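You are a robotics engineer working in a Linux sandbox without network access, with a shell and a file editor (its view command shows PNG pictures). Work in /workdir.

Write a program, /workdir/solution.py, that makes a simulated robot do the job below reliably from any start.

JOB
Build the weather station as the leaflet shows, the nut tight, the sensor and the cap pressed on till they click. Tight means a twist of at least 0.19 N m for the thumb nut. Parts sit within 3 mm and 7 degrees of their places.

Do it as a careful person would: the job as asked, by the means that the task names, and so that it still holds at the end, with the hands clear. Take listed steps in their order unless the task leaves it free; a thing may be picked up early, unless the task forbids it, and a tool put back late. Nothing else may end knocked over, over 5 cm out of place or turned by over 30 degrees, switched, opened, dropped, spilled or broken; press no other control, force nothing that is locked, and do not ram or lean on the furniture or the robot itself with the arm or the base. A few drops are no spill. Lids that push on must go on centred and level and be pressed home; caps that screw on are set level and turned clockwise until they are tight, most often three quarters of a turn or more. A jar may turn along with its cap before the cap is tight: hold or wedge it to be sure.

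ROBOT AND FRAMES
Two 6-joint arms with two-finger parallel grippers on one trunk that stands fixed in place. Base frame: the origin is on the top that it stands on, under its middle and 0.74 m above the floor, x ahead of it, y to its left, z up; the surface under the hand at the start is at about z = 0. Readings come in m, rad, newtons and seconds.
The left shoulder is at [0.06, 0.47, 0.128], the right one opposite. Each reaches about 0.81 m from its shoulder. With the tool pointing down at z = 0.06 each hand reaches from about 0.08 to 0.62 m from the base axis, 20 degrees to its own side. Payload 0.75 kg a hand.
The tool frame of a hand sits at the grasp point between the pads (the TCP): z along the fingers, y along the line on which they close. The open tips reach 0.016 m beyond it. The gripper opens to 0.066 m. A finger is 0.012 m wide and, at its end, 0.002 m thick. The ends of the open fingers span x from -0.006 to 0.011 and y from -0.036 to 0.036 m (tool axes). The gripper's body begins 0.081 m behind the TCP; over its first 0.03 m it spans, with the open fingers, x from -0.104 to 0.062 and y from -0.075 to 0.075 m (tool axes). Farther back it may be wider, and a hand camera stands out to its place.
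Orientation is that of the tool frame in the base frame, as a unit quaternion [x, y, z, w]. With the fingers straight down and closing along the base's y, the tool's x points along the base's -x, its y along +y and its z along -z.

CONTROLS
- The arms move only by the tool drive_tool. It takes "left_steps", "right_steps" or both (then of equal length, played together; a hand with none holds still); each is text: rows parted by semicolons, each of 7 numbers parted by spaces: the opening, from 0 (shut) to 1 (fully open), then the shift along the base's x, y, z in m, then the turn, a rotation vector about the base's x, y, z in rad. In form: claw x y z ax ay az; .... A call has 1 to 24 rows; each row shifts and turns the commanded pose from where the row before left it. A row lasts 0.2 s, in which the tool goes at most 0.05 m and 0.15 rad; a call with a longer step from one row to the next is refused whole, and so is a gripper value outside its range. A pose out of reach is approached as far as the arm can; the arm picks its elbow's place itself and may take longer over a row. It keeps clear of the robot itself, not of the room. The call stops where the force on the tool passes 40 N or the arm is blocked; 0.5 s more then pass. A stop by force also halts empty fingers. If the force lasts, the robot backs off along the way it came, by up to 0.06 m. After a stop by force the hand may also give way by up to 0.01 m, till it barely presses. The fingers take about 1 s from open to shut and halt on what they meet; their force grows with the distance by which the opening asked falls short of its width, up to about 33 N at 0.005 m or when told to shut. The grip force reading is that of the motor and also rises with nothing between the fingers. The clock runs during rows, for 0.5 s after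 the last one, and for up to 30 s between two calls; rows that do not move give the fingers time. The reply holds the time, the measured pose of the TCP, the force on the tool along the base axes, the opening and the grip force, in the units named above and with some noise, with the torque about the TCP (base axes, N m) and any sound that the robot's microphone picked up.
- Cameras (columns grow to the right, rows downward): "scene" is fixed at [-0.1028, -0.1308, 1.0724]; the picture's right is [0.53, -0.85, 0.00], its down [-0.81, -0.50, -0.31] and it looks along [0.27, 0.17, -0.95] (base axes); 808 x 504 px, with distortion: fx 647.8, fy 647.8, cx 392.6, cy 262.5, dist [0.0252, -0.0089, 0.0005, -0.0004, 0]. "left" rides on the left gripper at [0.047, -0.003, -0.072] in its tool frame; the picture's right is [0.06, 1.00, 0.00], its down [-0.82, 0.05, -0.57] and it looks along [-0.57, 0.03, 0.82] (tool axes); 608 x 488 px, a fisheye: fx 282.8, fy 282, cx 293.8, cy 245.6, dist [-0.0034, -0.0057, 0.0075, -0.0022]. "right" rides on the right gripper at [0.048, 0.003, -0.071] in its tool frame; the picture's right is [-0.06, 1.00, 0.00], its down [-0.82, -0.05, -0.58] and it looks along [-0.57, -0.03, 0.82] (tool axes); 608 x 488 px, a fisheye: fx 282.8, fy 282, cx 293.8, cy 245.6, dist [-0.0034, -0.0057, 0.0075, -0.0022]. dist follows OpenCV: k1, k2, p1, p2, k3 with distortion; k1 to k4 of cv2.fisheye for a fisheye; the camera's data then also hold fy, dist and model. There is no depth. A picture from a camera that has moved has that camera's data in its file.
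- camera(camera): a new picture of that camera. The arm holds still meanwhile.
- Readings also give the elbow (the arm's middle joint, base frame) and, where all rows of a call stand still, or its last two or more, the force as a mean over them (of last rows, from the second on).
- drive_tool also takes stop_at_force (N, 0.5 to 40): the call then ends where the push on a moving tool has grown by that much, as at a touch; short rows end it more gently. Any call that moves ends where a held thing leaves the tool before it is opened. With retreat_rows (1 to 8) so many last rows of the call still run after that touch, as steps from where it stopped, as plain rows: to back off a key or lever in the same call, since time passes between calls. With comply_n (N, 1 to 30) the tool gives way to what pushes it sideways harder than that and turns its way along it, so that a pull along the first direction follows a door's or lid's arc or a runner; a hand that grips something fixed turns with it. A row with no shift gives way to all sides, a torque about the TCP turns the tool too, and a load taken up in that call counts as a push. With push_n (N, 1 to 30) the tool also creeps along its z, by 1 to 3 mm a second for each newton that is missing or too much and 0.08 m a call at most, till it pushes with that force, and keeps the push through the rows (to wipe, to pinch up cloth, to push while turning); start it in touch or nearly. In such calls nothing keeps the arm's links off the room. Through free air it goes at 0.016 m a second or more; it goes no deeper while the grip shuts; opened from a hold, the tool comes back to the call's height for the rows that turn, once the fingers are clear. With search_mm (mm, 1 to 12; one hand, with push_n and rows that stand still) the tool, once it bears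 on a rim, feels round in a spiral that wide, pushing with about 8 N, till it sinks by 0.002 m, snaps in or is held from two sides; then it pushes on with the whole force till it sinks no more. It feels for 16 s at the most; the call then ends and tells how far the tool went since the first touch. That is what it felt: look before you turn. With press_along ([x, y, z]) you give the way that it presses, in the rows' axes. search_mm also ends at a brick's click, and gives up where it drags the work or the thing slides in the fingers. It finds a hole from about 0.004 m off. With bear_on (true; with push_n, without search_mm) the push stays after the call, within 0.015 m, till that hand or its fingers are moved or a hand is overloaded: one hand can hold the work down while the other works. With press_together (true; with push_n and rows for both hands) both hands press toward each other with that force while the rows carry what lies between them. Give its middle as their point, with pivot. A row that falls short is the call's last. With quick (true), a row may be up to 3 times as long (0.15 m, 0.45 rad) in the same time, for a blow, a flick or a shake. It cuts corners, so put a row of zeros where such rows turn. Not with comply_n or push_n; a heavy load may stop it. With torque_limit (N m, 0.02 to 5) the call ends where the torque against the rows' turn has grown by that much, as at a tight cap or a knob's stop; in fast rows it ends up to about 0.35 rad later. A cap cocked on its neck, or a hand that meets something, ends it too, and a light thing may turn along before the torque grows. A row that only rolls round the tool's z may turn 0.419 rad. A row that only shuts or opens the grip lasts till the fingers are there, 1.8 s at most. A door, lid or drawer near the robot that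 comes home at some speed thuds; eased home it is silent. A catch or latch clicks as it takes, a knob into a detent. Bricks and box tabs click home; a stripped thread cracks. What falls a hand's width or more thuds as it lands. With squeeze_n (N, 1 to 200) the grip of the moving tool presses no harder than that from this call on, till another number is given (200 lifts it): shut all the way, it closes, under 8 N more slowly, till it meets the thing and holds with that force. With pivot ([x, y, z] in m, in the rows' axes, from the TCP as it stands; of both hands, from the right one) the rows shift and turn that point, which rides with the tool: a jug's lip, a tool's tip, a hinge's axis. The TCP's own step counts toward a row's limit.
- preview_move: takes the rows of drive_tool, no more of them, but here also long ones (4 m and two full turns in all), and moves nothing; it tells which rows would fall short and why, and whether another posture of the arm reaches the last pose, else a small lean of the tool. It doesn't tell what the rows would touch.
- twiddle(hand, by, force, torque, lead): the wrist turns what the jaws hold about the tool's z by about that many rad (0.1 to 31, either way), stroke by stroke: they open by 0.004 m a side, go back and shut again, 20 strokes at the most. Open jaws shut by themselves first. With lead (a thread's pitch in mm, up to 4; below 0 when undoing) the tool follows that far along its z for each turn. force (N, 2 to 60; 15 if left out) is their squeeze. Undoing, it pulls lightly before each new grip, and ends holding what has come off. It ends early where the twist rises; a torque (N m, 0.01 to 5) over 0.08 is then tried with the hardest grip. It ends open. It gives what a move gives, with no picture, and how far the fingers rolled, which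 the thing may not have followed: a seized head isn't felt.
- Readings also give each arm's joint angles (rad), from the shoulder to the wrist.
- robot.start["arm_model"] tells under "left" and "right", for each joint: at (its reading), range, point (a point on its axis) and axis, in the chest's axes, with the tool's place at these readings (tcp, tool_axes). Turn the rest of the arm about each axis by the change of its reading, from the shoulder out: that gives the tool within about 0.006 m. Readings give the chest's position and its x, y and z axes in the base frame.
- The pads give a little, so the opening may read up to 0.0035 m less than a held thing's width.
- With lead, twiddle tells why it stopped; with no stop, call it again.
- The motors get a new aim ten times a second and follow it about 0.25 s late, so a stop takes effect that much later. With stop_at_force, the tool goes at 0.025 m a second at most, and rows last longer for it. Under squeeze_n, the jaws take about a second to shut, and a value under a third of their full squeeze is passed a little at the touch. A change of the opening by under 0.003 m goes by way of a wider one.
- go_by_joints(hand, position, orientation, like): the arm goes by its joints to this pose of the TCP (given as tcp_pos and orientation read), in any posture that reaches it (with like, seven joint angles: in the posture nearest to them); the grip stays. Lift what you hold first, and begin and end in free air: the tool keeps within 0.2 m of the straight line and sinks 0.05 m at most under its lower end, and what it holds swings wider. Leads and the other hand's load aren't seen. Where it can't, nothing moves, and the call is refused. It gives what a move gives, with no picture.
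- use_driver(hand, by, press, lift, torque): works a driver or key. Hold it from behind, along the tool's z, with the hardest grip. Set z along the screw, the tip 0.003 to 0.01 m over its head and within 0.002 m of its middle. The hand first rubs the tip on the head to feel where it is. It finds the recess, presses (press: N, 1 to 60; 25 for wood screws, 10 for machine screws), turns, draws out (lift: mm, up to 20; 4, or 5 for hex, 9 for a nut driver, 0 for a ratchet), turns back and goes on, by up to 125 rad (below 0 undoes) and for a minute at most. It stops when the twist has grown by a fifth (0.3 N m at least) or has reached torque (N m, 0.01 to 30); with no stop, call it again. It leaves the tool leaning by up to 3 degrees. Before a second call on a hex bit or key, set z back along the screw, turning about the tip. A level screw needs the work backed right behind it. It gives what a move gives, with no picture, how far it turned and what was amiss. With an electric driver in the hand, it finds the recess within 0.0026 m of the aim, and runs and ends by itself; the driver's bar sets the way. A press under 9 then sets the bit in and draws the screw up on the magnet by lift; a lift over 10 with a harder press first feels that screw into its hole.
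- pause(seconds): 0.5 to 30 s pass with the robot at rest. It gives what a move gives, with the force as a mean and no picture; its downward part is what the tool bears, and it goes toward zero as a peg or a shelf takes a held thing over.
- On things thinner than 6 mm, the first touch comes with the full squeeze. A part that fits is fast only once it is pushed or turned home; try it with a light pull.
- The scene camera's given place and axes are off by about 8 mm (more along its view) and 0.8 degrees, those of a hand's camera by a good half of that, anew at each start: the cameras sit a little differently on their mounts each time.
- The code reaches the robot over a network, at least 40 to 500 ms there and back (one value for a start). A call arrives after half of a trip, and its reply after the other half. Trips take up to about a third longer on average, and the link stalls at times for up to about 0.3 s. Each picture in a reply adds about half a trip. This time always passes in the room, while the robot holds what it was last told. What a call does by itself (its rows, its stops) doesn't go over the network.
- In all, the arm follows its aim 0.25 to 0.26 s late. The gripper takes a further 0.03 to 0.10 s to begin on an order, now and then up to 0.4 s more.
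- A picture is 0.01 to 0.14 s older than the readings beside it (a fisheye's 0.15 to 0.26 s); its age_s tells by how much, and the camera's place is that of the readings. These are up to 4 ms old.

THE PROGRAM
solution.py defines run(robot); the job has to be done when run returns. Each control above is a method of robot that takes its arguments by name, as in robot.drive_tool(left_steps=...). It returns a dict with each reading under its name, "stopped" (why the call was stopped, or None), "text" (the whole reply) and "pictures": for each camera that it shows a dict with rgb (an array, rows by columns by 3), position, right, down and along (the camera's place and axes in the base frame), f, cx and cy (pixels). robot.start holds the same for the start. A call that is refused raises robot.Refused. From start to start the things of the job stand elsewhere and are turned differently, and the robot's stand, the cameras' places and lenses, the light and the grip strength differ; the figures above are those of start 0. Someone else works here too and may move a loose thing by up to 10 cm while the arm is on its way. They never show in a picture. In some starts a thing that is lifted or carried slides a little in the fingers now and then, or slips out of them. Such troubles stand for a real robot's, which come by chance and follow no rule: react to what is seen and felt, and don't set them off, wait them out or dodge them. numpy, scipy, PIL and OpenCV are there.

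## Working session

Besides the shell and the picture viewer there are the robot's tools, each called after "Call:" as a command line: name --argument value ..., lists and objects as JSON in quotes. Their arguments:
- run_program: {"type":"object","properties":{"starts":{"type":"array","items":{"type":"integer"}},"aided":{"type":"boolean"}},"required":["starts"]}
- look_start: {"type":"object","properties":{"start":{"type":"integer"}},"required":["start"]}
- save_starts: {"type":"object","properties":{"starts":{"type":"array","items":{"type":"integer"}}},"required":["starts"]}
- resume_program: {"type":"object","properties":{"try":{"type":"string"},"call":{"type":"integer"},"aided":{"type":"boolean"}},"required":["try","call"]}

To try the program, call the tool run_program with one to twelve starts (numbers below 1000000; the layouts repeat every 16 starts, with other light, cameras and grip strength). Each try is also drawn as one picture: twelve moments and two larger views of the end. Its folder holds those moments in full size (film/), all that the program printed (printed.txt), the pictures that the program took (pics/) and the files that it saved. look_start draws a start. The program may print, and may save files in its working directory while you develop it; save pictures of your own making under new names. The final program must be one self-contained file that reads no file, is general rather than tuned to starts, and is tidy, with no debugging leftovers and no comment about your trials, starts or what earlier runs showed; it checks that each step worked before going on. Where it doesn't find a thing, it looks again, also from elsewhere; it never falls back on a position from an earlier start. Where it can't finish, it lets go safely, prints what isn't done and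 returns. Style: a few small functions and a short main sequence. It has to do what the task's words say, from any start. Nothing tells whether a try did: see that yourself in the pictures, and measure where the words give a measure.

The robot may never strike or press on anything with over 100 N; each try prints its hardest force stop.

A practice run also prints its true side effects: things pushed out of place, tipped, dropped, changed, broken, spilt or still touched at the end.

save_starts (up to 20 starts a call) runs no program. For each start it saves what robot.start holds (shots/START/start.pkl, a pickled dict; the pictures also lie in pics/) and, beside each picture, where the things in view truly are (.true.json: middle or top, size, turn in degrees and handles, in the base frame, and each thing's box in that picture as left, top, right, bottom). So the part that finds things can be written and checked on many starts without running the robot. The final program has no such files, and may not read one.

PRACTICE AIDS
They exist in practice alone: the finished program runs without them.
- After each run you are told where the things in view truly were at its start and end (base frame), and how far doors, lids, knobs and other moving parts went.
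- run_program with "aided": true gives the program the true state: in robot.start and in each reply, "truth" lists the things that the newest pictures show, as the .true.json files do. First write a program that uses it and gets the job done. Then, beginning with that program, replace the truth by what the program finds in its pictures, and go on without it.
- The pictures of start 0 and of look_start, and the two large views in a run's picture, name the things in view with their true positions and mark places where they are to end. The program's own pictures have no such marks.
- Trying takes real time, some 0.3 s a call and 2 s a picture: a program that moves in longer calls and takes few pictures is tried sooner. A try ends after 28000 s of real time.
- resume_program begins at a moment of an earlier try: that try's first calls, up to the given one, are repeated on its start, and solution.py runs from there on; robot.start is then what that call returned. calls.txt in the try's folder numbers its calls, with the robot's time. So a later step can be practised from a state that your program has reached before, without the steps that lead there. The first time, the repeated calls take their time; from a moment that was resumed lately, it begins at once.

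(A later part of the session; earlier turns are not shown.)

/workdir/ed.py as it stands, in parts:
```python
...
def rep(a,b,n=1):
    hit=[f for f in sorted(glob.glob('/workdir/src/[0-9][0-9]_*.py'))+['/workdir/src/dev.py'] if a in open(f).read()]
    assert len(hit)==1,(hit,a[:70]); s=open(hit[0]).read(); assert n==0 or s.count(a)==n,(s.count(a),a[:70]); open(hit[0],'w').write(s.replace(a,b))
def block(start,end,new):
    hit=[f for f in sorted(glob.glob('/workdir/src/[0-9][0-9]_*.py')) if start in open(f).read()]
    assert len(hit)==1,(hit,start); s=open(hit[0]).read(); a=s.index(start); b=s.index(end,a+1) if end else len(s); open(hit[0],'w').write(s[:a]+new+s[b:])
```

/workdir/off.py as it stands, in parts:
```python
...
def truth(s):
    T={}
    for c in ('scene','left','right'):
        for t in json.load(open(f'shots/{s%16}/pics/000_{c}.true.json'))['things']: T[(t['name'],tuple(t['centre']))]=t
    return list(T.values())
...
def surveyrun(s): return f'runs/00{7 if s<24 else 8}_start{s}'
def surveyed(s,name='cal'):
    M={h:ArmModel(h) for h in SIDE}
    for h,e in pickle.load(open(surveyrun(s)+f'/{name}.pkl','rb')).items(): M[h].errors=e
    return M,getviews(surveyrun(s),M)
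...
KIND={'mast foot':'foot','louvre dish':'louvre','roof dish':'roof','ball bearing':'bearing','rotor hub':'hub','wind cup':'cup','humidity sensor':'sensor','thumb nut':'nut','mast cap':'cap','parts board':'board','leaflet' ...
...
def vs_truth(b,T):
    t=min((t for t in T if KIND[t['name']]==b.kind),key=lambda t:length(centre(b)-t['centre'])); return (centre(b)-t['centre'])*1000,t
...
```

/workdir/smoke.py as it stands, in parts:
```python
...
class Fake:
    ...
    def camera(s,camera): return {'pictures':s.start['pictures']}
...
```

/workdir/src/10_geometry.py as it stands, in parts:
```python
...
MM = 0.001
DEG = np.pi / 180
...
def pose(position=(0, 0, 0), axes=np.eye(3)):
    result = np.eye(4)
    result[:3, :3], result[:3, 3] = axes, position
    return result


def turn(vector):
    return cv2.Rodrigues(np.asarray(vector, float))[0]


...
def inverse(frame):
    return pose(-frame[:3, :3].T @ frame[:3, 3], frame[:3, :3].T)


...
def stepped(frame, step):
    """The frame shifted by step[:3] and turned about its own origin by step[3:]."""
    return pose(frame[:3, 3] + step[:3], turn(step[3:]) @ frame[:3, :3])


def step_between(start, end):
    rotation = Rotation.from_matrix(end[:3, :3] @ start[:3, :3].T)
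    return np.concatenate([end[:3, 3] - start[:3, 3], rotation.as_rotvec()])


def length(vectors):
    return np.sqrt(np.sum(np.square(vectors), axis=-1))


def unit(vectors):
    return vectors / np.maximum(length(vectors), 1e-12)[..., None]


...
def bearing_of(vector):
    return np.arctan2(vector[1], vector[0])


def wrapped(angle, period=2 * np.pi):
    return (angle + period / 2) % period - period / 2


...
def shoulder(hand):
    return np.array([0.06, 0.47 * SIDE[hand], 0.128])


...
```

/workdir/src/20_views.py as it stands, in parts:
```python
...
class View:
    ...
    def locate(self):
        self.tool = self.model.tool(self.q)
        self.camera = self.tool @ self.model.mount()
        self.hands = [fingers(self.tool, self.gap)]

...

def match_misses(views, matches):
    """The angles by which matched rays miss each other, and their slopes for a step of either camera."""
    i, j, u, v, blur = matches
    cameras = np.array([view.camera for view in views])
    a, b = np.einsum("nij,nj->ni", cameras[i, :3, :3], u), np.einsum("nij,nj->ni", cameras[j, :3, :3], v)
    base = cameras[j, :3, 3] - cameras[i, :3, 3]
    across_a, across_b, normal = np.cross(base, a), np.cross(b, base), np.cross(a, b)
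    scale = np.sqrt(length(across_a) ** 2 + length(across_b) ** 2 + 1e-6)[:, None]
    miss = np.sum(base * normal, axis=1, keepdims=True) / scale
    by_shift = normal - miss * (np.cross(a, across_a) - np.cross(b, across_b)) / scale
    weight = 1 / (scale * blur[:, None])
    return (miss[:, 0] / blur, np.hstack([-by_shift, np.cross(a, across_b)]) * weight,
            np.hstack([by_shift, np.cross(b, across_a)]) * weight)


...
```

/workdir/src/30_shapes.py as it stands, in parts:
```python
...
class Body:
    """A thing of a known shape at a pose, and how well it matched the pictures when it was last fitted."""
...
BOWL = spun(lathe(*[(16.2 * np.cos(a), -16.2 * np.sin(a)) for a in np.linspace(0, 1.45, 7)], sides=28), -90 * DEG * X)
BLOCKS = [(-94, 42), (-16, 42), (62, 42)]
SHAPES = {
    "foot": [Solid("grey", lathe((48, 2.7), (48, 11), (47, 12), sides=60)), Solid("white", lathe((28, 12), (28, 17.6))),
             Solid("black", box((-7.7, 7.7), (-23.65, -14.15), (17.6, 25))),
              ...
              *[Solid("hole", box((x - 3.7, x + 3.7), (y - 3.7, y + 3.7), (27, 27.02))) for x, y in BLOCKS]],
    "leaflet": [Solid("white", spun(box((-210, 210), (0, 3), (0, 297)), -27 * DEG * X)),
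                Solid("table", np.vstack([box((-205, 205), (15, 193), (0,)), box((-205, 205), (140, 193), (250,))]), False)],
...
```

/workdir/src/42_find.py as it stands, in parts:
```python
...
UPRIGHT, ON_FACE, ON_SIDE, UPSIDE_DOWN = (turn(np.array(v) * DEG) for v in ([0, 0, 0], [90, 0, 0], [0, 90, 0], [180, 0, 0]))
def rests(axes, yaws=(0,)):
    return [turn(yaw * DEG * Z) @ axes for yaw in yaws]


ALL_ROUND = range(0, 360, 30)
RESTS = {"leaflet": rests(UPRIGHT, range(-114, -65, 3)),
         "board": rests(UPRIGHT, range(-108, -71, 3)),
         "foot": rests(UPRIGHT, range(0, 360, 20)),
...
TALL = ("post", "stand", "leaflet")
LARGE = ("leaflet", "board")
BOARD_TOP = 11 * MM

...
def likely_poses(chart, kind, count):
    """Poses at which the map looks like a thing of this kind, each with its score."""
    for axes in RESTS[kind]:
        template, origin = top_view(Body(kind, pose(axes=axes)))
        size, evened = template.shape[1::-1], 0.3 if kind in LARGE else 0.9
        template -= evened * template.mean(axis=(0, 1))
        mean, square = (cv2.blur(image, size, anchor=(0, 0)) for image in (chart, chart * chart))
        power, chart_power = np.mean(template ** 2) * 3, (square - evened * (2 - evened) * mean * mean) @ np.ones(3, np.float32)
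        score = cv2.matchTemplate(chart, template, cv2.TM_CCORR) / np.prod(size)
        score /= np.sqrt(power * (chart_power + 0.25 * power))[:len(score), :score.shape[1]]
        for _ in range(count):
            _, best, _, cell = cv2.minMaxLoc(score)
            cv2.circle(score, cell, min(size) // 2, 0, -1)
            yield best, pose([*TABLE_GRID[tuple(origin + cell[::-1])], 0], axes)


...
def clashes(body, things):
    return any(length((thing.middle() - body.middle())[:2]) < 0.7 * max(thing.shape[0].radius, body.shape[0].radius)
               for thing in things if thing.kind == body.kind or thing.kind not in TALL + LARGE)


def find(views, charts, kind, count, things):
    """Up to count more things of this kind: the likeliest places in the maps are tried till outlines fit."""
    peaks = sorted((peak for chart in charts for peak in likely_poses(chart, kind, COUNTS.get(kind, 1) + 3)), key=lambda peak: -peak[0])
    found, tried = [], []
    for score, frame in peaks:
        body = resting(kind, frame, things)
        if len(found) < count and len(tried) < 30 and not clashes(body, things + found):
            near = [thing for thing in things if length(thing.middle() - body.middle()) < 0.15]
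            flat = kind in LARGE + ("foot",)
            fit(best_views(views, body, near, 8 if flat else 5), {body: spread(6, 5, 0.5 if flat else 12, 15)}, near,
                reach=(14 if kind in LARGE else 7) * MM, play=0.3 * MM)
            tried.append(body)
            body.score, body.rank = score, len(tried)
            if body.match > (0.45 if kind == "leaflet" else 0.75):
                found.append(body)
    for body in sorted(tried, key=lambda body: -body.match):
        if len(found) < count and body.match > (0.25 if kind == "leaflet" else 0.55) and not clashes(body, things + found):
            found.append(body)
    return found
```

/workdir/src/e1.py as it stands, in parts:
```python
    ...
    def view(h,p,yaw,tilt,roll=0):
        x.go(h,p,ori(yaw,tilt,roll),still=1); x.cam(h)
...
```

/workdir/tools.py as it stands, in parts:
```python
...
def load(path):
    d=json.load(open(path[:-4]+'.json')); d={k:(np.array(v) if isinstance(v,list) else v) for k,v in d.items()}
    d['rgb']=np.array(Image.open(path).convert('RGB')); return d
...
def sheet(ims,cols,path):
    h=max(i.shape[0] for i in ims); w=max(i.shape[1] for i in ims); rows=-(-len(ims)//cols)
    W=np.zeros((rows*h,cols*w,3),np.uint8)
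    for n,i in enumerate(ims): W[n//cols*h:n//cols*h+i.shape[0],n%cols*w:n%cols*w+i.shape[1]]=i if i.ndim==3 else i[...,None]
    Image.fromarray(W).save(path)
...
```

```bash
cd /workdir && cat src/dev.py src/e5.py smoke.py ed.py tools.py off.py a4.py a5.py
```

```text
import pickle, time, os, sys, traceback
np.set_printoptions(precision=4,suppress=True,linewidth=200)
class Log:
    def __init__(s,robot):
        s._r=robot; s.start=robot.start; s.Refused=robot.Refused; s.n=0; s.f=open('log.pkl','wb'); s._put('start',{},robot.start)
    def _put(s,name,kw,r):
        d={k:v for k,v in r.items() if k!='pictures'}; d['pics']=list(r['pictures'])
        pickle.dump((s.n,name,kw,d),s.f); s.f.flush()
    def __getattr__(s,name):
        def call(**kw):
            r=getattr(s._r,name)(**kw); s.n+=1; s._put(name,kw,r); return r
        return call
SURVEY=[(.30,.30,.25,0,0,0),(.30,.44,.22,-15,-10,0),(.30,.42,.13,55,35,0),(.22,.31,.22,135,-15,0),(.07,.22,.23,120,-20,0),(-.02,.2,.24,130,5,0),(.10,.21,.24,20,10,0),(.19,.15,.25,60,-25,0),(.27,.05,.25,20,25,0),(.33,.19,.26,10,-22,0),(.30,.14,.29,35,70,75),(.29,.15,.29,75,65,-70),(.27,.15,.25,115,20,0),(.30,.24,.24,-50,15,0),(.22,.29,.15,20,30,0)]
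def fixtures():
    return [Body('post',pose(),[Solid('black',lathe((25,0),(25,1000),sides=12),False),Solid('black',lathe((55,0),(55,30),sides=12),False)])]+[Body('stand',pose(shoulder(h)*[1,1,0]),[Solid('black',lathe((100,0),(100,80),sides=12),False)]) for h in SIDE]
def unseen():
    return Body('unseen',pose(),[Solid('white',box((80,380),(-60,180),(0,172)),False),Solid('white',box((-150,600),(-550,550),(0,35)),False),Solid('white',np.vstack([box((330,700),(-330,420),(0,1)),box((465,700),(-330,420),(264,265))]),False)])
def spose(h,x,y,z,a,t,r): S=SIDE[h]; return pose([x,y*S,z],pointing(-S*a*DEG,t*DEG,S*r*DEG))
def run(robot):
    robot=Log(robot); things=fixtures()+[unseen()]
    L,R=arms=[Arm(robot,h,things) for h in SIDE]; L.other,R.other=R,L
    out=open('dev.txt','w')
    for arm in sorted(arms,key=lambda a:-abs(a.tool[1,3])): arm.travel(joints_for(arm.hand,spose(arm.hand,*SURVEY[0])))
    for arm in arms:
        for row in SURVEY:
            T=spose(arm.hand,*row); t=time.process_time(); arm.travel(joints_for(arm.hand,T)); arm.look()
            print(arm.hand,row,(step_between(arm.tool,T)*1000).round(1),(arm.lead*1000).round(1),round(time.process_time()-t,2),file=out,flush=True)
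    rng=np.random.default_rng(int(abs(robot.start['left_tcp_pos'][0])*1e4))
    for arm in arms:
        h=arm.hand; T=spose(h,.27,.05,.235,50,20,0) if h=='left' else spose(h,.27,.02,.29,40,88,90); arm.travel(joints_for(h,T))
        for mode in 'ABCD'*2:
            G=shifted(T,rng.normal(0,.003,3)); arm.follow([joints_for(h,shifted(G,[0,0,.025])),joints_for(h,G)])
            for k in range(7):
                e=step_between(arm.tool,G); print('settle',h,mode,k,*(e*1000).round(2),file=out,flush=True)
                if k==6: break
                e[3:]=0
                if abs(e[2])<.0015: e[2]=0
                dq=joints_for(h,stepped(arm.tool,e))-arm.q
                if mode in 'BC':
                    s=np.sign(dq); want=arm.SOFTNESS*arm.FRICTION*(1 if mode=='B' else .6)
                    dq=dq+s*np.maximum(want-s*arm.lead,0)*np.tanh(abs(dq)/(.001 if mode=='B' else .002))
                if mode=='D':
                    _,P,A=chain(h,arm.q); J=np.cross(A,arm.tool[:3,3]-P).T; W=np.diag([.5,.02,.05,1,1,0]) ; dq=W@J.T@np.linalg.solve(J@W@J.T+np.diag([0,0,0 if e[2] else 1]),e[:3])
                arm.drive([step_between(arm.tool,chain(h,arm.q+dq)[0]),np.zeros(6)])
        arm.travel(joints_for(h,spose(h,*SURVEY[0])))
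    if os.getcwd().endswith(('24','sm')):
        things.pop(); L.travel(joints_for('left',pose([.25,.055,.30],pointing(-80*DEG,72*DEG,0))))
        for r in range(-120,181,45):
            R.travel(joints_for('right',pose([.27,-.13,.17],pointing((r+30)*DEG)))); L.look()
        for g in (.03,.01,0): R.opening=g; R.drive([np.zeros(6)]); R.look()
        L.look()
import runpy,pickle,os,numpy as np,sys
from scipy.spatial.transform import Rotation as Rot
class Fake:
    class Refused(Exception): pass
    def __init__(s): s.start=pickle.load(open('/workdir/shots/0/start.pkl','rb')); s.r=dict(s.start,stopped=None,text='')
    def drive_tool(s,**kw):
        for h in ('left','right'):
            rows=kw[h+'_steps'].split(';') if h+'_steps' in kw else []; assert len(rows)<=24
            for row in rows:
                v=np.array(row.split(),float); assert 0<=v[0]<=1 and np.linalg.norm(v[1:4])<=.05 and np.linalg.norm(v[4:])<=.419
                s.r[h+'_tcp_pos']=s.r[h+'_tcp_pos']+v[1:4]; s.r[h+'_orientation']=(Rot.from_rotvec(v[4:])*Rot.from_quat(s.r[h+'_orientation'])).as_quat(); s.r[h+'_finger_gap']=v[0]*.066
        return dict(s.r)
    def camera(s,camera): return {'pictures':s.start['pictures']}
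    def __getattr__(s,n): return lambda **kw: dict(s.r)
os.makedirs('/tmp/sm',exist_ok=True); os.chdir('/tmp/sm'); runpy.run_path('/workdir/solution.py')['run'](Fake()); print('smoke ok')
import glob
def rep(a,b,n=1):
    hit=[f for f in sorted(glob.glob('/workdir/src/[0-9][0-9]_*.py'))+['/workdir/src/dev.py'] if a in open(f).read()]
    assert len(hit)==1,(hit,a[:70]); s=open(hit[0]).read(); assert n==0 or s.count(a)==n,(s.count(a),a[:70]); open(hit[0],'w').write(s.replace(a,b))
def block(start,end,new):
    hit=[f for f in sorted(glob.glob('/workdir/src/[0-9][0-9]_*.py')) if start in open(f).read()]
    assert len(hit)==1,(hit,start); s=open(hit[0]).read(); a=s.index(start); b=s.index(end,a+1) if end else len(s); open(hit[0],'w').write(s[:a]+new+s[b:])
import json, numpy as np, cv2
from PIL import Image
np.set_printoptions(precision=4,suppress=True,linewidth=200)
def load(path):
    d=json.load(open(path[:-4]+'.json')); d={k:(np.array(v) if isinstance(v,list) else v) for k,v in d.items()}
    d['rgb']=np.array(Image.open(path).convert('RGB')); return d
def proj(c,P):
    P=np.asarray(P,float); q=(P-c['position'])@np.stack([c['right'],c['down'],c['along']],1)
    k=c['dist']
    if c['model']=='fisheye':
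        r=np.hypot(q[...,0],q[...,1]); t=np.arctan2(r,q[...,2]); s=t*(1+k[0]*t**2+k[1]*t**4+k[2]*t**6+k[3]*t**8)/np.maximum(r,1e-12)
        x,y=q[...,0]*s,q[...,1]*s
    else:
        a,b=q[...,0]/q[...,2],q[...,1]/q[...,2]; r2=a*a+b*b; s=1+k[0]*r2+k[1]*r2**2+k[4]*r2**3
        x=a*s+2*k[2]*a*b+k[3]*(r2+2*a*a); y=b*s+k[2]*(r2+2*b*b)+2*k[3]*a*b
    return np.stack([c['f']*x+c['cx'],c['fy']*y+c['cy']],-1)
def plane(c,o,u,v,w,h,res):
    a,b=np.meshgrid((np.arange(w)-w/2)*res,(np.arange(h)-h/2)*res)
    P=np.array(o)+a[...,None]*np.array(u)+b[...,None]*np.array(v)
    m=proj(c,P).astype(np.float32); return cv2.remap(c['rgb'],m[...,0],m[...,1],cv2.INTER_CUBIC)
def sheet(ims,cols,path):
    h=max(i.shape[0] for i in ims); w=max(i.shape[1] for i in ims); rows=-(-len(ims)//cols)
    W=np.zeros((rows*h,cols*w,3),np.uint8)
    for n,i in enumerate(ims): W[n//cols*h:n//cols*h+i.shape[0],n%cols*w:n%cols*w+i.shape[1]]=i if i.ndim==3 else i[...,None]
    Image.fromarray(W).save(path)
import pickle, glob
from scipy.spatial.transform import Rotation as Rot
def readlog(run):
    L=[]
    with open(run+'/log.pkl','rb') as f:
        while True:
            try: L.append(pickle.load(f))
            except EOFError: return L
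def shots(run):
    L=readlog(run); fs=[f for f in sorted(glob.glob(run+'/pics/*.png'),key=lambda f:int(f.split('/')[-1].split('_')[0])) if not f.split('/')[-1].startswith('000_')]
    C=[l for l in L if l[1]=='camera']; fs=fs[len(fs)-len(C):]
    def last(n):
        while 'left_tcp_pos' not in L[n][3]: n-=1
        return L[n][3]
    return [(l[2]['camera'],f,last(l[0]),l[0]) for l,f in zip(C,fs)]
from tools import *
import sys,time,os
for f in sorted(glob.glob('src/[0-8][0-9]_*.py')): exec(compile(open(f).read(),f,'exec'))
def rq(r,h): return joints_for(h,pose(r[h+'_tcp_pos'],Rot.from_quat(r[h+'_orientation']).as_matrix()))
def cq(c,h): return joints_for(h,pose(c['position'],Rot.from_matrix(np.stack([c['right'],c['down'],c['along']],1)).as_matrix())@inverse(CAMERA_MOUNT[h]))
def getviews(run,M,cam=False):
    out=[]
    for h,f,r,n in shots(run):
        c=load(f); v=View(c,M[h],cq(c,h) if cam else rq(r,h),r[h+'_finger_gap']); v.n=n; v.file=f; out.append(v)
    return out
def truth(s):
    T={}
    for c in ('scene','left','right'):
        for t in json.load(open(f'shots/{s%16}/pics/000_{c}.true.json'))['things']: T[(t['name'],tuple(t['centre']))]=t
    return list(T.values())
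def draw(v,bodies,others=(),half=None,out=400,centre=None,label=''):
    O=[v.pixels(o[1]) for b in bodies for o in visible_outline(v,b,list(bodies)+list(others))]
    P=np.vstack(O) if O else v.pixels(bodies[0].pose[None,:3,3])
    c=((P.max(0)+P.min(0))/2) if centre is None else v.pixels(np.array([centre]))[0]; half=half or max(20,(P.max(0)-P.min(0)).max()/2*1.15+4); k=out/2/half
    im=cv2.warpAffine(v.rgb,np.array([[-k,0,out/2+k*c[0]],[0,-k,out/2+k*c[1]]]),(out,out),flags=cv2.INTER_CUBIC)
    im=(255*(im/255.)**.8).astype(np.uint8)
    for p in (c-P)*k+out/2: cv2.circle(im,tuple(int(round(a)) for a in p),1,(255,0,255),-1)
    cv2.putText(im,f"{getattr(v,'n','')} {label}",(3,14),0,.45,(255,255,0)); return im
def surveyrun(s): return f'runs/00{7 if s<24 else 8}_start{s}'
def surveyed(s,name='cal'):
    M={h:ArmModel(h) for h in SIDE}
    for h,e in pickle.load(open(surveyrun(s)+f'/{name}.pkl','rb')).items(): M[h].errors=e
    return M,getviews(surveyrun(s),M)
def dimrows(v,b,alts,reach,others=()):
    """rows of slopes for each alternative shape (0.05 mm steps) and body step, and weighted misses"""
    rows=[];rhs=[];n=len(alts)
    for solid,P,O,A,px in visible_outline(v,b,[b]+list(others)):
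        miss,sharp=find_edges(v,solid.colour,P,O,A,px,reach); k=b.shape.index(solid)
        C=apply(b.pose,solid.corners); Hs=(C@O.T); wgt=np.exp((Hs-Hs.max(0))/2e-6)/(length(C[:,None]-P)+1e-6); wgt/=wgt.sum(0)
        J=np.zeros((len(P),n+6))
        for j in range(n): J[:,j]=(((apply(b.pose,alts[j][k].corners)-C)@O.T)*wgt).sum(0)/.05/px
        J[:,n:]=np.hstack([O,np.cross(P-b.pose[:3,3],O)])/px[:,None]
        w=np.sqrt(np.clip((sharp-2)/10,0,1))/(1+(miss/(reach/2.5))**2); rows.append(J*w[:,None]); rhs.append(miss*w)
    return (np.vstack(rows),np.hstack(rhs)) if rows else (np.zeros((0,n+6)),np.zeros(0))
KIND={'mast foot':'foot','louvre dish':'louvre','roof dish':'roof','ball bearing':'bearing','rotor hub':'hub','wind cup':'cup','humidity sensor':'sensor','thumb nut':'nut','mast cap':'cap','parts board':'board','leaflet':'leaflet'}
CEN={'foot':[0,0,86],'louvre':[0,0,8],'roof':[0,0,8],'bearing':[0,0,3.5],'hub':[0,0,10.5],'cup':[27,-4,0],'sensor':[0,0,10],'nut':[0,0,7],'cap':[0,0,12],'board':[0,0,13.5],'leaflet':[0,96.5,133]}
def centre(b): return apply(b.pose,np.array(CEN[b.kind])*MM)
def vs_truth(b,T):
    t=min((t for t in T if KIND[t['name']]==b.kind),key=lambda t:length(centre(b)-t['centre'])); return (centre(b)-t['centre'])*1000,t
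def chartrgb(c): return (c@np.linalg.inv(HUES).T+170).clip(0,255).astype(np.uint8)
def crop(v,p,half=.045,out=220):
    k=out/2/(half*v.focal/length(v.camera[:3,3]-p)); c=v.pixels(p)
    return cv2.warpAffine(v.rgb,np.array([[-k,0,out/2+k*c[0]],[0,-k,out/2+k*c[1]]]),(out,out),flags=cv2.INTER_CUBIC)
def chartcrop(chart,p,out=220,n=30):
    i,j=((p[:2]-TABLE_GRID[0,0,:2])/CELL).astype(int); return cv2.resize(chartrgb(chart)[i-n:i+n,j-n:j+n][::-1,::-1],(out,out),interpolation=cv2.INTER_CUBIC)
exec(open('off.py').read()); cv2.setNumThreads(1)
for s in map(int,sys.argv[1:]):
    M={h:ArmModel(h) for h in SIDE}; V=getviews(surveyrun(s),M)[:30]
    t=time.time(); m=match_views(V); pickle.dump(m,open(surveyrun(s)+'/m.pkl','wb'))
    t1=time.time(); e=calibrate(list(M.values()),V,m); print(s,len(m[0]),'%.2f px %.1f %.1f'%(e*283,t1-t,time.time()-t1),' | '.join(' '.join('%.0f'%v for v in M[h].errors[[9,10,11,12,13,14,20,21,22]]*1000) for h in M))
    pickle.dump({h:M[h].errors for h in M},open(surveyrun(s)+'/cal.pkl','wb'))
exec(open('off.py').read()); cv2.setNumThreads(1)
for s in map(int,sys.argv[1:]):
    M,W=surveyed(s); W=W[:30]; T=truth(s); t=time.time()
    things=[Body('post',pose())]+[Body('stand',pose(shoulder(h)*[1,1,0])) for h in SIDE]; chart=table_maps(W,things); out=[]; t1=time.time()
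    for kind in RESTS:
        n=COUNTS.get(kind,1); F=find(W,chart,kind,n,things); things+=F
        if kind in LARGE: chart=table_maps(W,things)
        out.append(kind[:3]+' '+' '.join('%d'%(b.match*100)+('#%d'%b.rank if b.rank>n else '')+('' if (length(vs_truth(b,T)[0])<18) else '!!%d'%length(vs_truth(b,T)[0])) for i,b in enumerate(F))+' MISSING'*(len(F)<n))
    pickle.dump([(b.kind,b.pose) for b in things[3:]],open(surveyrun(s)+'/things.pkl','wb'))
    print(s,'%.0fs'%(time.time()-t),' '.join(out))
```

```bash
cd /workdir; ls v | tail -30; ls runs | tail -20; cat runs/008_start24/calls.txt | head -20; df -h . | tail -1
```

```text
a.png
b.png
c.png
leaf.png
sc0.png
sc1.png
sc2.png
sc3.png
004_start0
004_start3
004_start4
005_start0
007_start16
007_start17
007_start18
007_start19
007_start20
007_start21
007_start22
007_start23
008_start24
008_start25
008_start26
008_start27
008_start28
008_start29
008_start30
008_start31
1 1.3 s drive_tool
2 3.8 s drive_tool
3 4.9 s drive_tool
4 5.1 s camera
5 7.0 s drive_tool
6 7.2 s camera
7 10.8 s drive_tool
8 11.0 s camera
9 14.8 s drive_tool
10 15.0 s camera
11 17.0 s drive_tool
12 17.2 s camera
13 19.0 s drive_tool
14 19.2 s camera
15 23.1 s drive_tool
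16 23.3 s camera
17 25.9 s drive_tool
18 26.1 s camera
19 28.9 s drive_tool
20 29.1 s camera
/dev/vda        252G  1.9G   80G   3% /
```

View /workdir/start0/pics/000_scene.png

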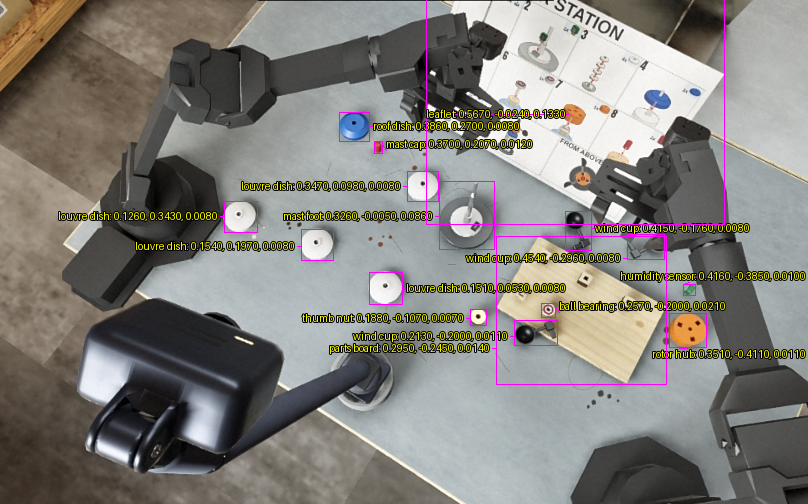

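View /workdir/v/leaf.png

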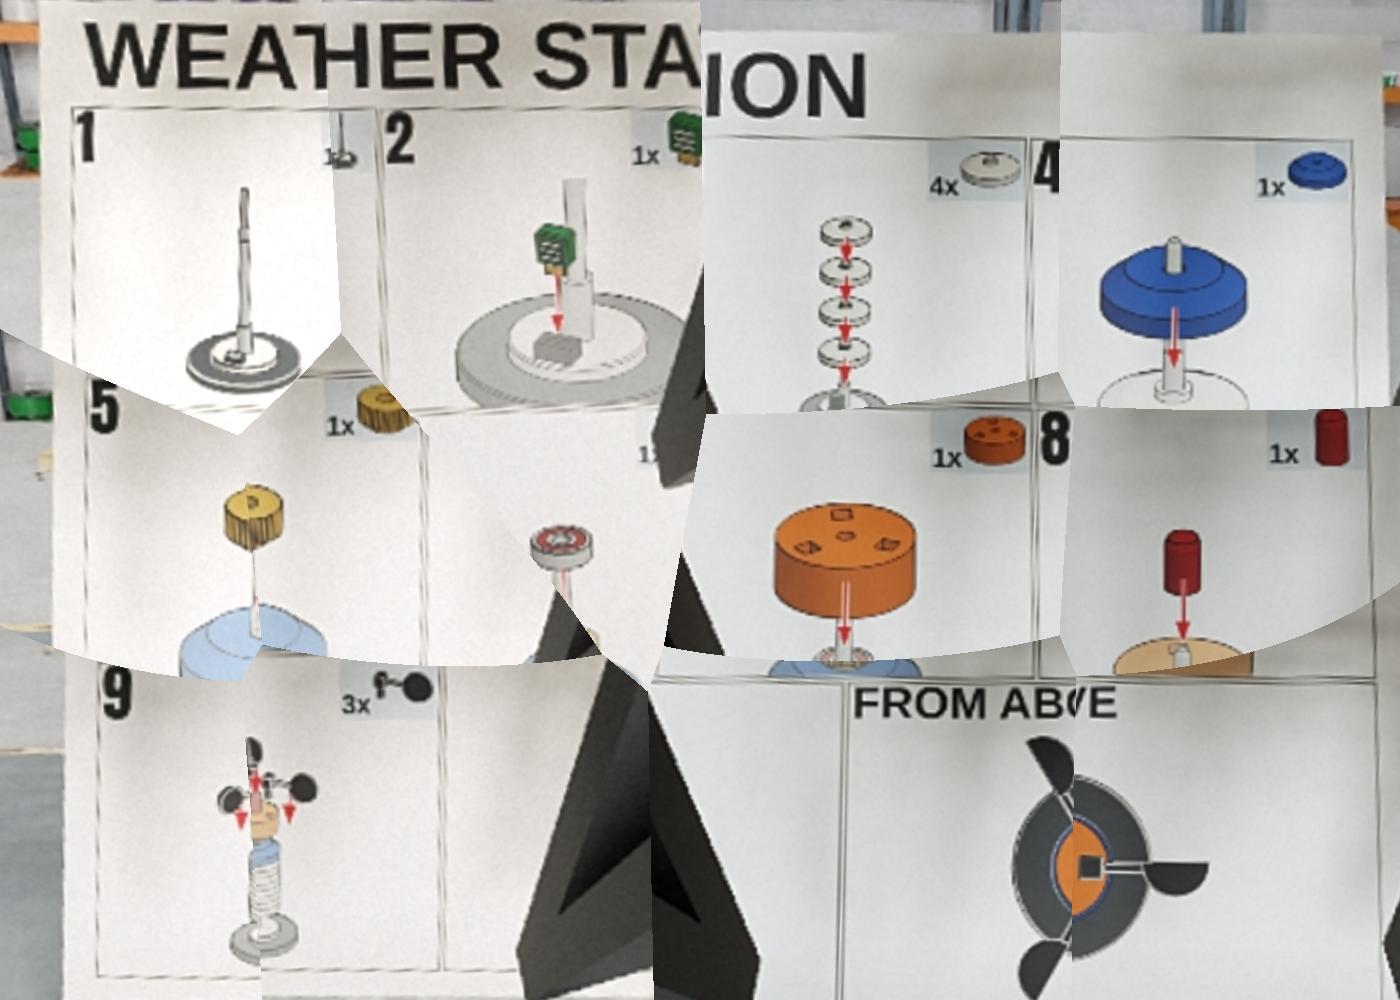

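```bash
cd /workdir && cat > t1.py <<'E'
exec(open('off.py').read())
for s in range(16):
    T=truth(s); print(s,' '.join('%s(%.0f,%.0f,%.0f)'%(KIND[t['name']][:3],*(np.array(t['centre'])*1000)) for t in sorted(T,key=lambda t:list(RESTS).index(KIND[t['name']]))))
print(truth(0)[0])
E
python t1.py
```

```text
0 lea(567,-24,133) boa(295,-245,14) foo(326,-5,86) lou(151,53,8) lou(347,98,8) lou(126,343,8) lou(154,197,8) roo(386,270,8) hub(351,-411,11) cup(415,-176,8) cup(454,-296,8) cup(213,-200,11) bea(257,-200,21) nut(188,-107,7) cap(370,207,12) sen(416,-385,10)
1 lea(546,119,133) boa(302,-196,14) foo(308,21,86) lou(70,132,8) lou(329,132,8) lou(364,256,8) lou(183,271,8) roo(338,394,8) hub(207,-259,17) cup(481,-195,8) cup(192,35,8) cup(120,-97,8) bea(264,-151,21) nut(173,-85,7) cap(226,169,12) sen(395,-50,10)
2 lea(574,-56,133) boa(295,-245,14) foo(250,7,86) lou(145,216,8) lou(377,-19,8) lou(184,345,8) lou(330,187,8) roo(135,-10,8) hub(428,-337,11) cup(115,-109,8) cup(342,-187,18) cup(383,-132,8) bea(257,-200,21) nut(178,-249,7) cap(367,-76,12) sen(390,-266,10)
3 lea(432,43,133) boa(145,-245,14) foo(127,-11,86) lou(263,12,8) lou(-3,167,8) lou(69,285,8) lou(171,247,8) roo(278,332,8) hub(151,-270,22) cup(-84,-245,8) cup(309,-292,8) cup(275,-212,8) bea(107,-200,21) nut(238,-104,7) cap(301,-408,12) sen(232,65,10)
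4 lea(544,29,133) boa(245,-195,14) foo(245,19,86) lou(374,327,8) lou(278,279,8) lou(77,135,8) lou(159,225,8) roo(323,451,8) hub(155,-272,17) cup(375,-134,8) cup(384,75,8) cup(68,-31,8) bea(207,-150,21) nut(371,-281,7) cap(217,160,12) sen(235,-215,21)
5 lea(572,130,133) boa(295,-145,14) foo(256,125,86) lou(270,306,8) lou(406,34,8) lou(350,465,8) lou(393,269,8) roo(233,441,8) hub(397,-246,11) cup(408,-78,8) cup(88,99,8) cup(414,-373,8) bea(257,-100,21) nut(343,89,7) cap(75,-151,12) sen(350,17,10)
6 lea(574,0,133) boa(307,-128,14) foo(240,69,86) lou(228,299,8) lou(281,195,8) lou(268,418,8) lou(427,290,8) roo(125,288,8) hub(224,-153,19) cup(416,-59,8) cup(236,-355,8) cup(374,-372,8) bea(266,-85,21) nut(166,-103,7) cap(364,44,12) sen(296,-227,21)
7 lea(497,26,133) boa(174,-253,14) foo(157,52,86) lou(-13,105,8) lou(196,173,8) lou(9,274,8) lou(165,281,8) roo(265,364,8) hub(78,-318,17) cup(206,-64,8) cup(372,-280,8) cup(328,-382,8) bea(137,-208,21) nut(317,-94,7) cap(361,-186,12) sen(73,-140,10)
8 lea(548,-102,133) boa(295,-245,14) foo(291,-4,86) lou(228,343,8) lou(316,346,8) lou(367,187,8) lou(92,194,8) roo(273,114,8) hub(173,-153,11) cup(90,96,8) cup(246,-306,18) cup(414,-219,8) bea(257,-200,21) nut(285,-334,18) cap(175,-422,12) sen(371,-396,10)
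9 lea(519,65,133) boa(245,-245,14) foo(135,3,86) lou(104,160,8) lou(103,352,8) lou(260,93,8) lou(311,301,8) roo(212,198,8) hub(194,-279,22) cup(31,-216,8) cup(333,-166,11) cup(322,-41,8) bea(207,-200,21) nut(162,-101,7) cap(444,-336,12) sen(182,-395,5)
10 lea(588,-81,133) boa(295,-195,14) foo(223,23,86) lou(231,142,8) lou(340,161,8) lou(204,330,8) lou(366,365,8) roo(279,341,8) hub(411,-213,11) cup(336,-385,8) cup(442,-29,8) cup(226,-326,9) bea(257,-150,21) nut(174,-192,7) cap(107,-145,12) sen(369,-4,10)
11 lea(506,-13,133) boa(245,-195,14) foo(211,34,86) lou(146,138,8) lou(27,325,8) lou(24,109,8) lou(288,271,8) roo(231,436,8) hub(317,-9,11) cup(243,156,8) cup(275,-221,19) cup(20,-216,8) bea(207,-150,21) nut(150,-113,7) cap(385,-340,12) sen(135,64,10)
12 lea(550,190,133) boa(241,-127,14) foo(273,107,86) lou(391,63,8) lou(315,277,8) lou(132,157,8) lou(272,415,8) roo(367,393,8) hub(152,-230,19) cup(468,-180,8) cup(169,-354,8) cup(533,-76,8) bea(208,-79,21) nut(429,-78,7) cap(393,-19,12) sen(311,-156,21)
13 lea(573,-14,133) boa(295,-145,14) foo(217,110,86) lou(442,341,8) lou(133,-25,8) lou(390,242,8) lou(108,274,8) roo(266,292,8) hub(305,-231,22) cup(193,-129,8) cup(408,118,8) cup(308,-372,8) bea(257,-100,21) nut(395,-212,7) cap(318,65,12) sen(235,5,10)
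14 lea(570,53,133) boa(295,-145,14) foo(306,99,86) lou(150,147,8) lou(340,210,8) lou(231,309,8) lou(459,340,8) roo(143,323,8) hub(411,38,11) cup(421,-159,8) cup(129,-281,8) cup(175,52,8) bea(257,-100,21) nut(335,-28,18) cap(434,166,12) sen(200,-131,10)
15 lea(539,77,133) boa(245,-195,14) foo(179,40,86) lou(307,297,8) lou(65,209,8) lou(294,141,8) lou(299,-7,8) roo(67,316,8) hub(157,-327,17) cup(392,-177,8) cup(29,-92,8) cup(255,-199,19) bea(207,-150,21) nut(330,-293,10) cap(368,174,12) sen(293,-156,21)
{'name': 'mast foot', 'centre': [0.326, -0.005, 0.086], 'size': [0.096, 0.096, 0.172], 'yaw': -7.0, 'tilt': 0, 'foot_top_z': [0.0, 0.172], 'box': [444, 44, 609, 178]}
```

```bash
cd /workdir && export OMP_NUM_THREADS=1 && cat > t2.py <<'E'
exec(open('off.py').read())
ims=[]
def cloud(views,matches):
    i, j, u, v, _ = matches
    cameras = np.array([view.camera for view in views])
    a, b = np.einsum("nij,nj->ni", cameras[i, :3, :3], u), np.einsum("nij,nj->ni", cameras[j, :3, :3], v)
    base, normal = cameras[j, :3, 3] - cameras[i, :3, 3], np.cross(a, b)
    depth = np.sum(np.cross(base, b) * normal, axis=1) / length(normal) ** 2
    good=(length(normal)>.12)&(abs(np.sum(base*unit(normal),axis=1))<.001)&(depth>0)&(depth<.7)
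    return (cameras[i,:3,3]+a*depth[:,None])[good]
for s in range(16,32):
    M,W=surveyed(s); m=pickle.load(open(surveyrun(s)+'/m.pkl','rb')); P=cloud(W[:30],m)
    im=np.zeros((260,330,3),np.uint8)
    for p in P:
        c=(0,255,0) if abs(p[2])<.005 else (255,200,0) if .005<p[2]<.03 else (255,255,255) if p[2]>0 else (0,0,255)
        cv2.circle(im,(int(165-p[1]*280),int(205-p[0]*280)),0,c,-1)
    cv2.putText(im,'%d %d'%(s,(abs(P[:,2])<.005).sum()),(3,14),0,.45,(255,255,0)); ims.append(im)
sheet(ims,4,'v/a.png')
E
python t2.py
```

```text
(no output)
```

View /workdir/v/a.png

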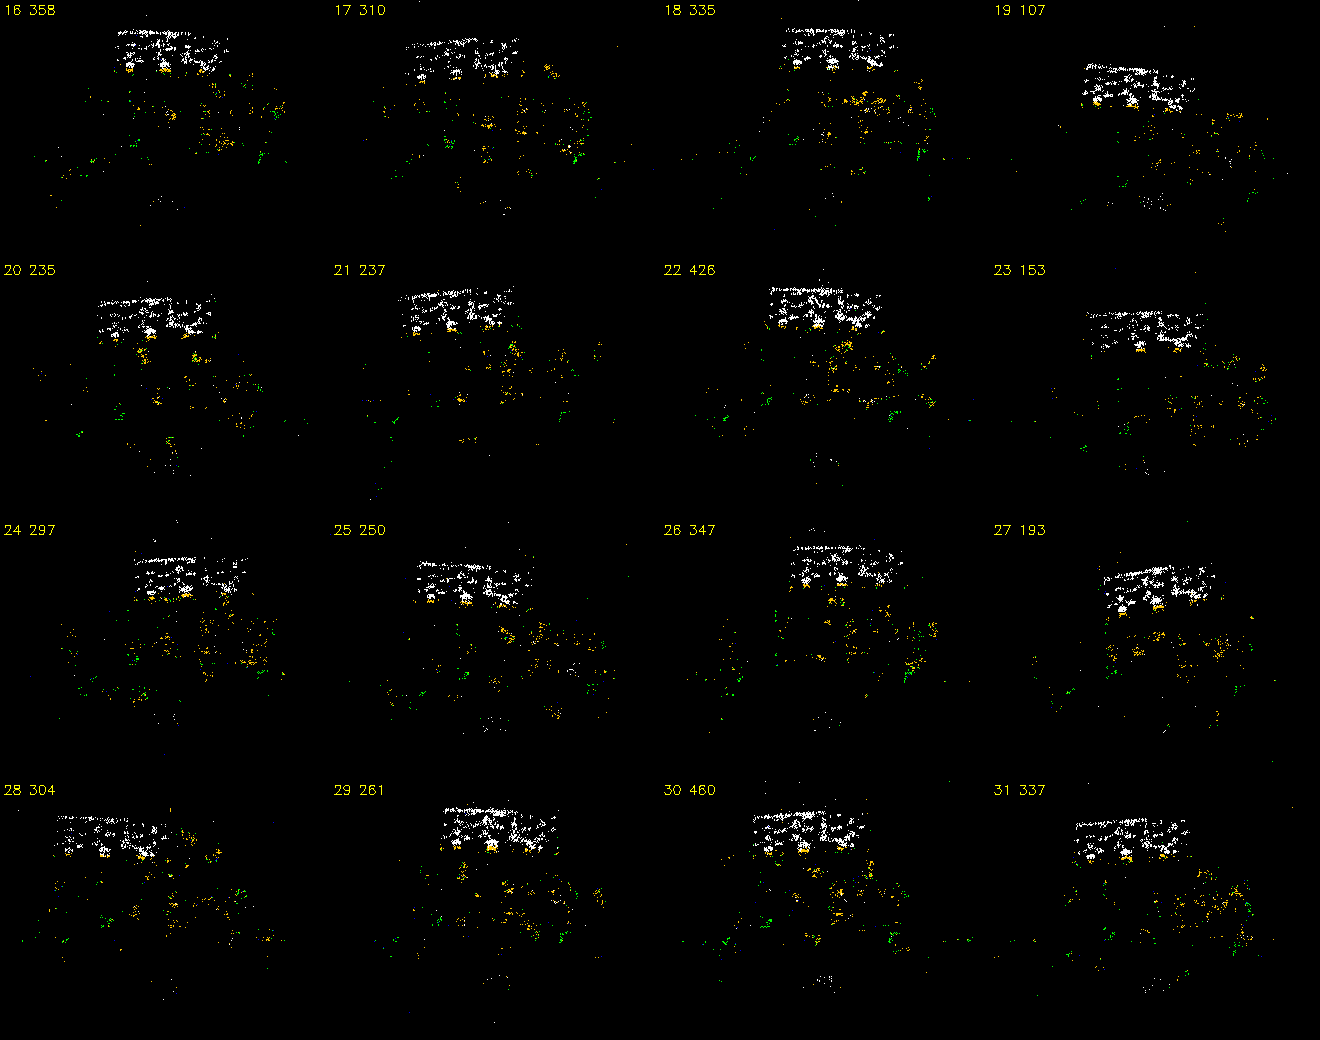

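```bash
cd /workdir && export OMP_NUM_THREADS=1 && cat >> src/20_views.py <<'E'


def landmarks(views, matches):
    """The points at which matched rays meet."""
    base, a, b, eyes = match_rays(views, matches)
    normal = np.cross(a, b)
    depth = np.sum(np.cross(base, b) * unit(normal), axis=1) / np.maximum(length(normal), 0.01)
    sure = (length(normal) > 0.12) & (abs(np.sum(base * unit(normal), axis=1)) < MM) & (depth > 0) & (depth < 0.7)
    return (eyes + a * depth[:, None])[sure]


def plane_through(points, widths, slopes):
    """The plane z = slopes . (x, y, 1) that most points lie on, narrowed down from a first guess."""
    terms = np.column_stack([points[:, :2], np.ones(len(points))])
    crowd = np.sum(cdist(points, points[::len(points) // 500 + 1]) < 0.02, axis=1) + 1
    for width in widths:
        miss = points[:, 2] - terms @ slopes
        weighted = terms.T / (1 + (miss / width) ** 2) ** 2 / np.sqrt(crowd)
        slopes = slopes + np.linalg.solve(weighted @ terms + 0.01 * np.eye(3), weighted @ miss)
    return slopes, abs(points[:, 2] - terms @ slopes) < 2 * widths[-1]


def level(models, views, points):
    """Sets both stands so that the table, the lowest layer of points near z = 0, lies at z = 0."""
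    points = points[abs(points[:, 2] + 2 * MM) < 9 * MM]
    slopes, _ = plane_through(points, np.geomspace(3, 0.6, 12) * MM, np.quantile(points[:, 2], 0.25) * Z)
    table = pose(slopes[2] * Z, turn([slopes[1], -slopes[0], 0]))
    for model in models:
        stand = pose(shoulder(model.hand))
        model.errors[:6] = step_between(stand, inverse(table) @ stepped(stand, model.errors[:6]))
    for view in views:
        view.locate()
E
python - <<'E'
from ed import *
block('def match_misses','    across_a, across_b','''def match_rays(views, matches):
    """For each match, in the base frame: the way between both cameras, both rays and the first camera's place."""
    i, j, u, v, _ = matches
    cameras = np.array([view.camera for view in views])
    a, b = np.einsum("nij,nj->ni", cameras[i, :3, :3], u), np.einsum("nij,nj->ni", cameras[j, :3, :3], v)
    return cameras[j, :3, 3] - cameras[i, :3, 3], a, b, cameras[i, :3, 3]


def match_misses(views, matches):
    """The angles by which matched rays miss each other, and their slopes for a step of either camera."""
    (base, a, b, _), blur = match_rays(views, matches), matches[4]
''')
rep('''RESTS = {"leaflet": rests(UPRIGHT, range(-114, -65, 3)),
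         "board"''','RESTS = {"board"')
rep('LARGE = ("leaflet", "board")\n','')
rep('0.3 if kind in LARGE else 0.9','0.3 if kind == "board" else 0.9')
rep('TALL + LARGE','TALL + ("board",)')
rep('kind in LARGE + ("foot",)','kind in ("board", "foot")')
rep('14 if kind in LARGE else 7','14 if kind == "board" else 7')
rep('(0.45 if kind == "leaflet" else 0.75)','0.75')
rep('(0.25 if kind == "leaflet" else 0.55)','0.55')
E
cat >> src/42_find.py <<'E'


def find_leaflet(points):
    """The leaflet is the sloping plane that most points over the table lie on."""
    points = points[(abs(points[:, 2] - 0.16) < 0.12) & (length(points[:, :2] - [0.45, 0]) < 0.5)]
    normals = np.array([turn(yaw * DEG * Z) @ turn(-LEAFLET_LEAN * X) @ -Y for yaw in range(-180, 180, 2)])
    counts = np.array([np.histogram(points @ normal, 100, (-1, 1))[0] for normal in normals])
    best, depth = np.unravel_index(counts.argmax(), counts.shape)
    guess = np.array([*-normals[best, :2], 0.02 * depth - 0.99]) / normals[best, 2]
    slopes, lying = plane_through(points, np.geomspace(0.04, 0.005, 6), guess)
    axes = turn((bearing_of(slopes) - np.pi / 2) * Z)
    middle = np.quantile(points[lying] @ axes[:, 0], [0.002, 0.998]).mean()
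    return Body("leaflet", pose(axes @ [middle, -slopes[2] / length(slopes[:2]), 0], axes))
E
python - <<'E'
from ed import *
rep('BLOCKS = [(-94, 42), (-16, 42), (62, 42)]\n','BLOCKS = [(-94, 42), (-16, 42), (62, 42)]\nLEAFLET_LEAN = 27 * DEG\n')
rep('-27 * DEG * X','-LEAFLET_LEAN * X')
E
cat > t2.py <<'E'
exec(open('off.py').read())
for s in range(16,32):
    M,W=surveyed(s); W=W[:30]; m=pickle.load(open(surveyrun(s)+'/m.pkl','rb')); P=landmarks(W,m); c0=W[0].camera.copy()
    level(list(M.values()),W,P); D=W[0].camera@inverse(c0); L=find_leaflet(landmarks(W,m)); e,t=vs_truth(L,truth(s))
    th=[Body(k,D@p) for k,p in pickle.load(open(surveyrun(s)+'/things.pkl','rb'))]
    pickle.dump({h:M[h].errors for h in M},open(surveyrun(s)+'/lev.pkl','wb'))
    print(s,e.round(0),'%.1f'%(wrapped(bearing_of(L.pose[:,0])/DEG-t['yaw'],90)),' '.join('%s%.1f'%(b.kind[:2],b.pose[2,3]*1000) for b in th if b.kind not in('leaflet','cup')))
E
python t2.py
```

```text
16 [-4. -3. -0.] 0.1 bo-1.2 fo-1.3 lo1.0 lo1.7 lo-0.2 lo1.3 ro-1.1 hu-1.5 be16.7 nu0.0 ca-2.3 se-2.2
17 [-9. -2. -0.] -0.2 bo-0.7 fo-0.8 lo0.0 lo-0.5 lo0.1 lo0.4 ro-0.5 hu5.7 be15.5 nu0.1 ca0.1 se-1.3
18 [-0.  6. -0.] 0.5 bo1.5 fo0.1 lo0.6 lo-1.0 lo1.1 lo0.5 ro-1.7 hu2.3 be15.6 nu0.4 ca0.5 se3.3
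19 [ 1. 16.  0.] 0.9 bo-2.6 fo-1.6 lo0.4 lo0.5 lo0.3 lo1.1 ro0.3 hu9.0 be14.9 nu-2.3 ca-2.7 se-1.1
20 [-4.  8.  0.] 0.2 bo-1.3 fo-0.4 lo-0.4 lo1.0 lo-1.3 lo1.0 ro-1.0 hu6.7 be16.3 nu-1.7 ca-0.9 se9.9
21 [-4.  7.  0.] 0.4 bo-1.8 fo-0.9 lo0.2 lo-1.2 lo-0.7 lo-1.8 ro-0.6 hu-1.7 be15.3 nu-0.1 ca-0.9 se-1.7
22 [ 0. -1. -0.] -0.8 bo-0.4 fo-0.1 lo0.5 lo0.6 lo0.5 lo-0.4 ro0.1 hu9.0 be16.6 nu0.1 ca-0.4 se10.9
23 [-4.  4.  0.] 0.3 bo-3.4 fo-0.8 lo1.7 lo2.5 lo3.3 lo5.8 ro1.4 hu2.0 be13.1 nu-0.5 ca-2.2 se-3.9
24 [-1.  9.  0.] 0.0 bo-0.5 fo-0.6 lo1.1 lo0.9 lo1.6 lo1.5 ro-0.7 hu-0.0 be16.0 ca-0.2 se-0.4
25 [-1. 11.  0.] 0.8 bo-0.8 fo-1.0 lo-0.3 lo0.3 lo-0.7 lo2.7 ro-0.8 hu10.9 be16.3 nu-0.3 ca-1.5 se4.6
26 [-4.  2. -0.] -0.7 bo-1.1 fo-0.9 lo0.7 lo0.3 lo-0.6 lo0.1 ro0.3 hu-1.0 be16.3 nu-0.1 ca-2.0 se-1.0
27 [ 0. -4. -0.] -0.7 bo-1.1 fo-1.0 lo0.3 lo3.0 lo3.3 lo0.2 ro-1.8 hu-0.4 be16.9 nu-0.1 ca-1.0 se-0.3
28 [-9.  1.  0.] -0.5 bo-1.5 fo0.8 lo0.6 lo0.7 lo-0.1 lo1.4 ro0.5 hu5.3 be11.4 nu-2.1 ca0.9 se6.8
29 [-3. -1.  0.] -0.7 bo-1.3 fo-0.8 lo0.6 lo-1.0 lo-0.3 lo-1.0 ro-0.9 hu9.8 be15.8 nu-1.3 ca-0.6 se-1.2
30 [-7.  6.  0.] 0.4 bo-1.6 fo-0.2 lo1.2 lo0.2 lo1.9 lo-0.6 ro0.6 hu-1.7 be16.2 nu9.9 ca-1.9 se-0.5
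31 [-1.  7.  0.] 0.2 bo-0.6 fo-0.5 lo-1.0 lo-0.5 lo-1.0 lo1.0 ro-0.8 hu6.6 be16.5 nu2.5 ca-1.8 se10.2
```

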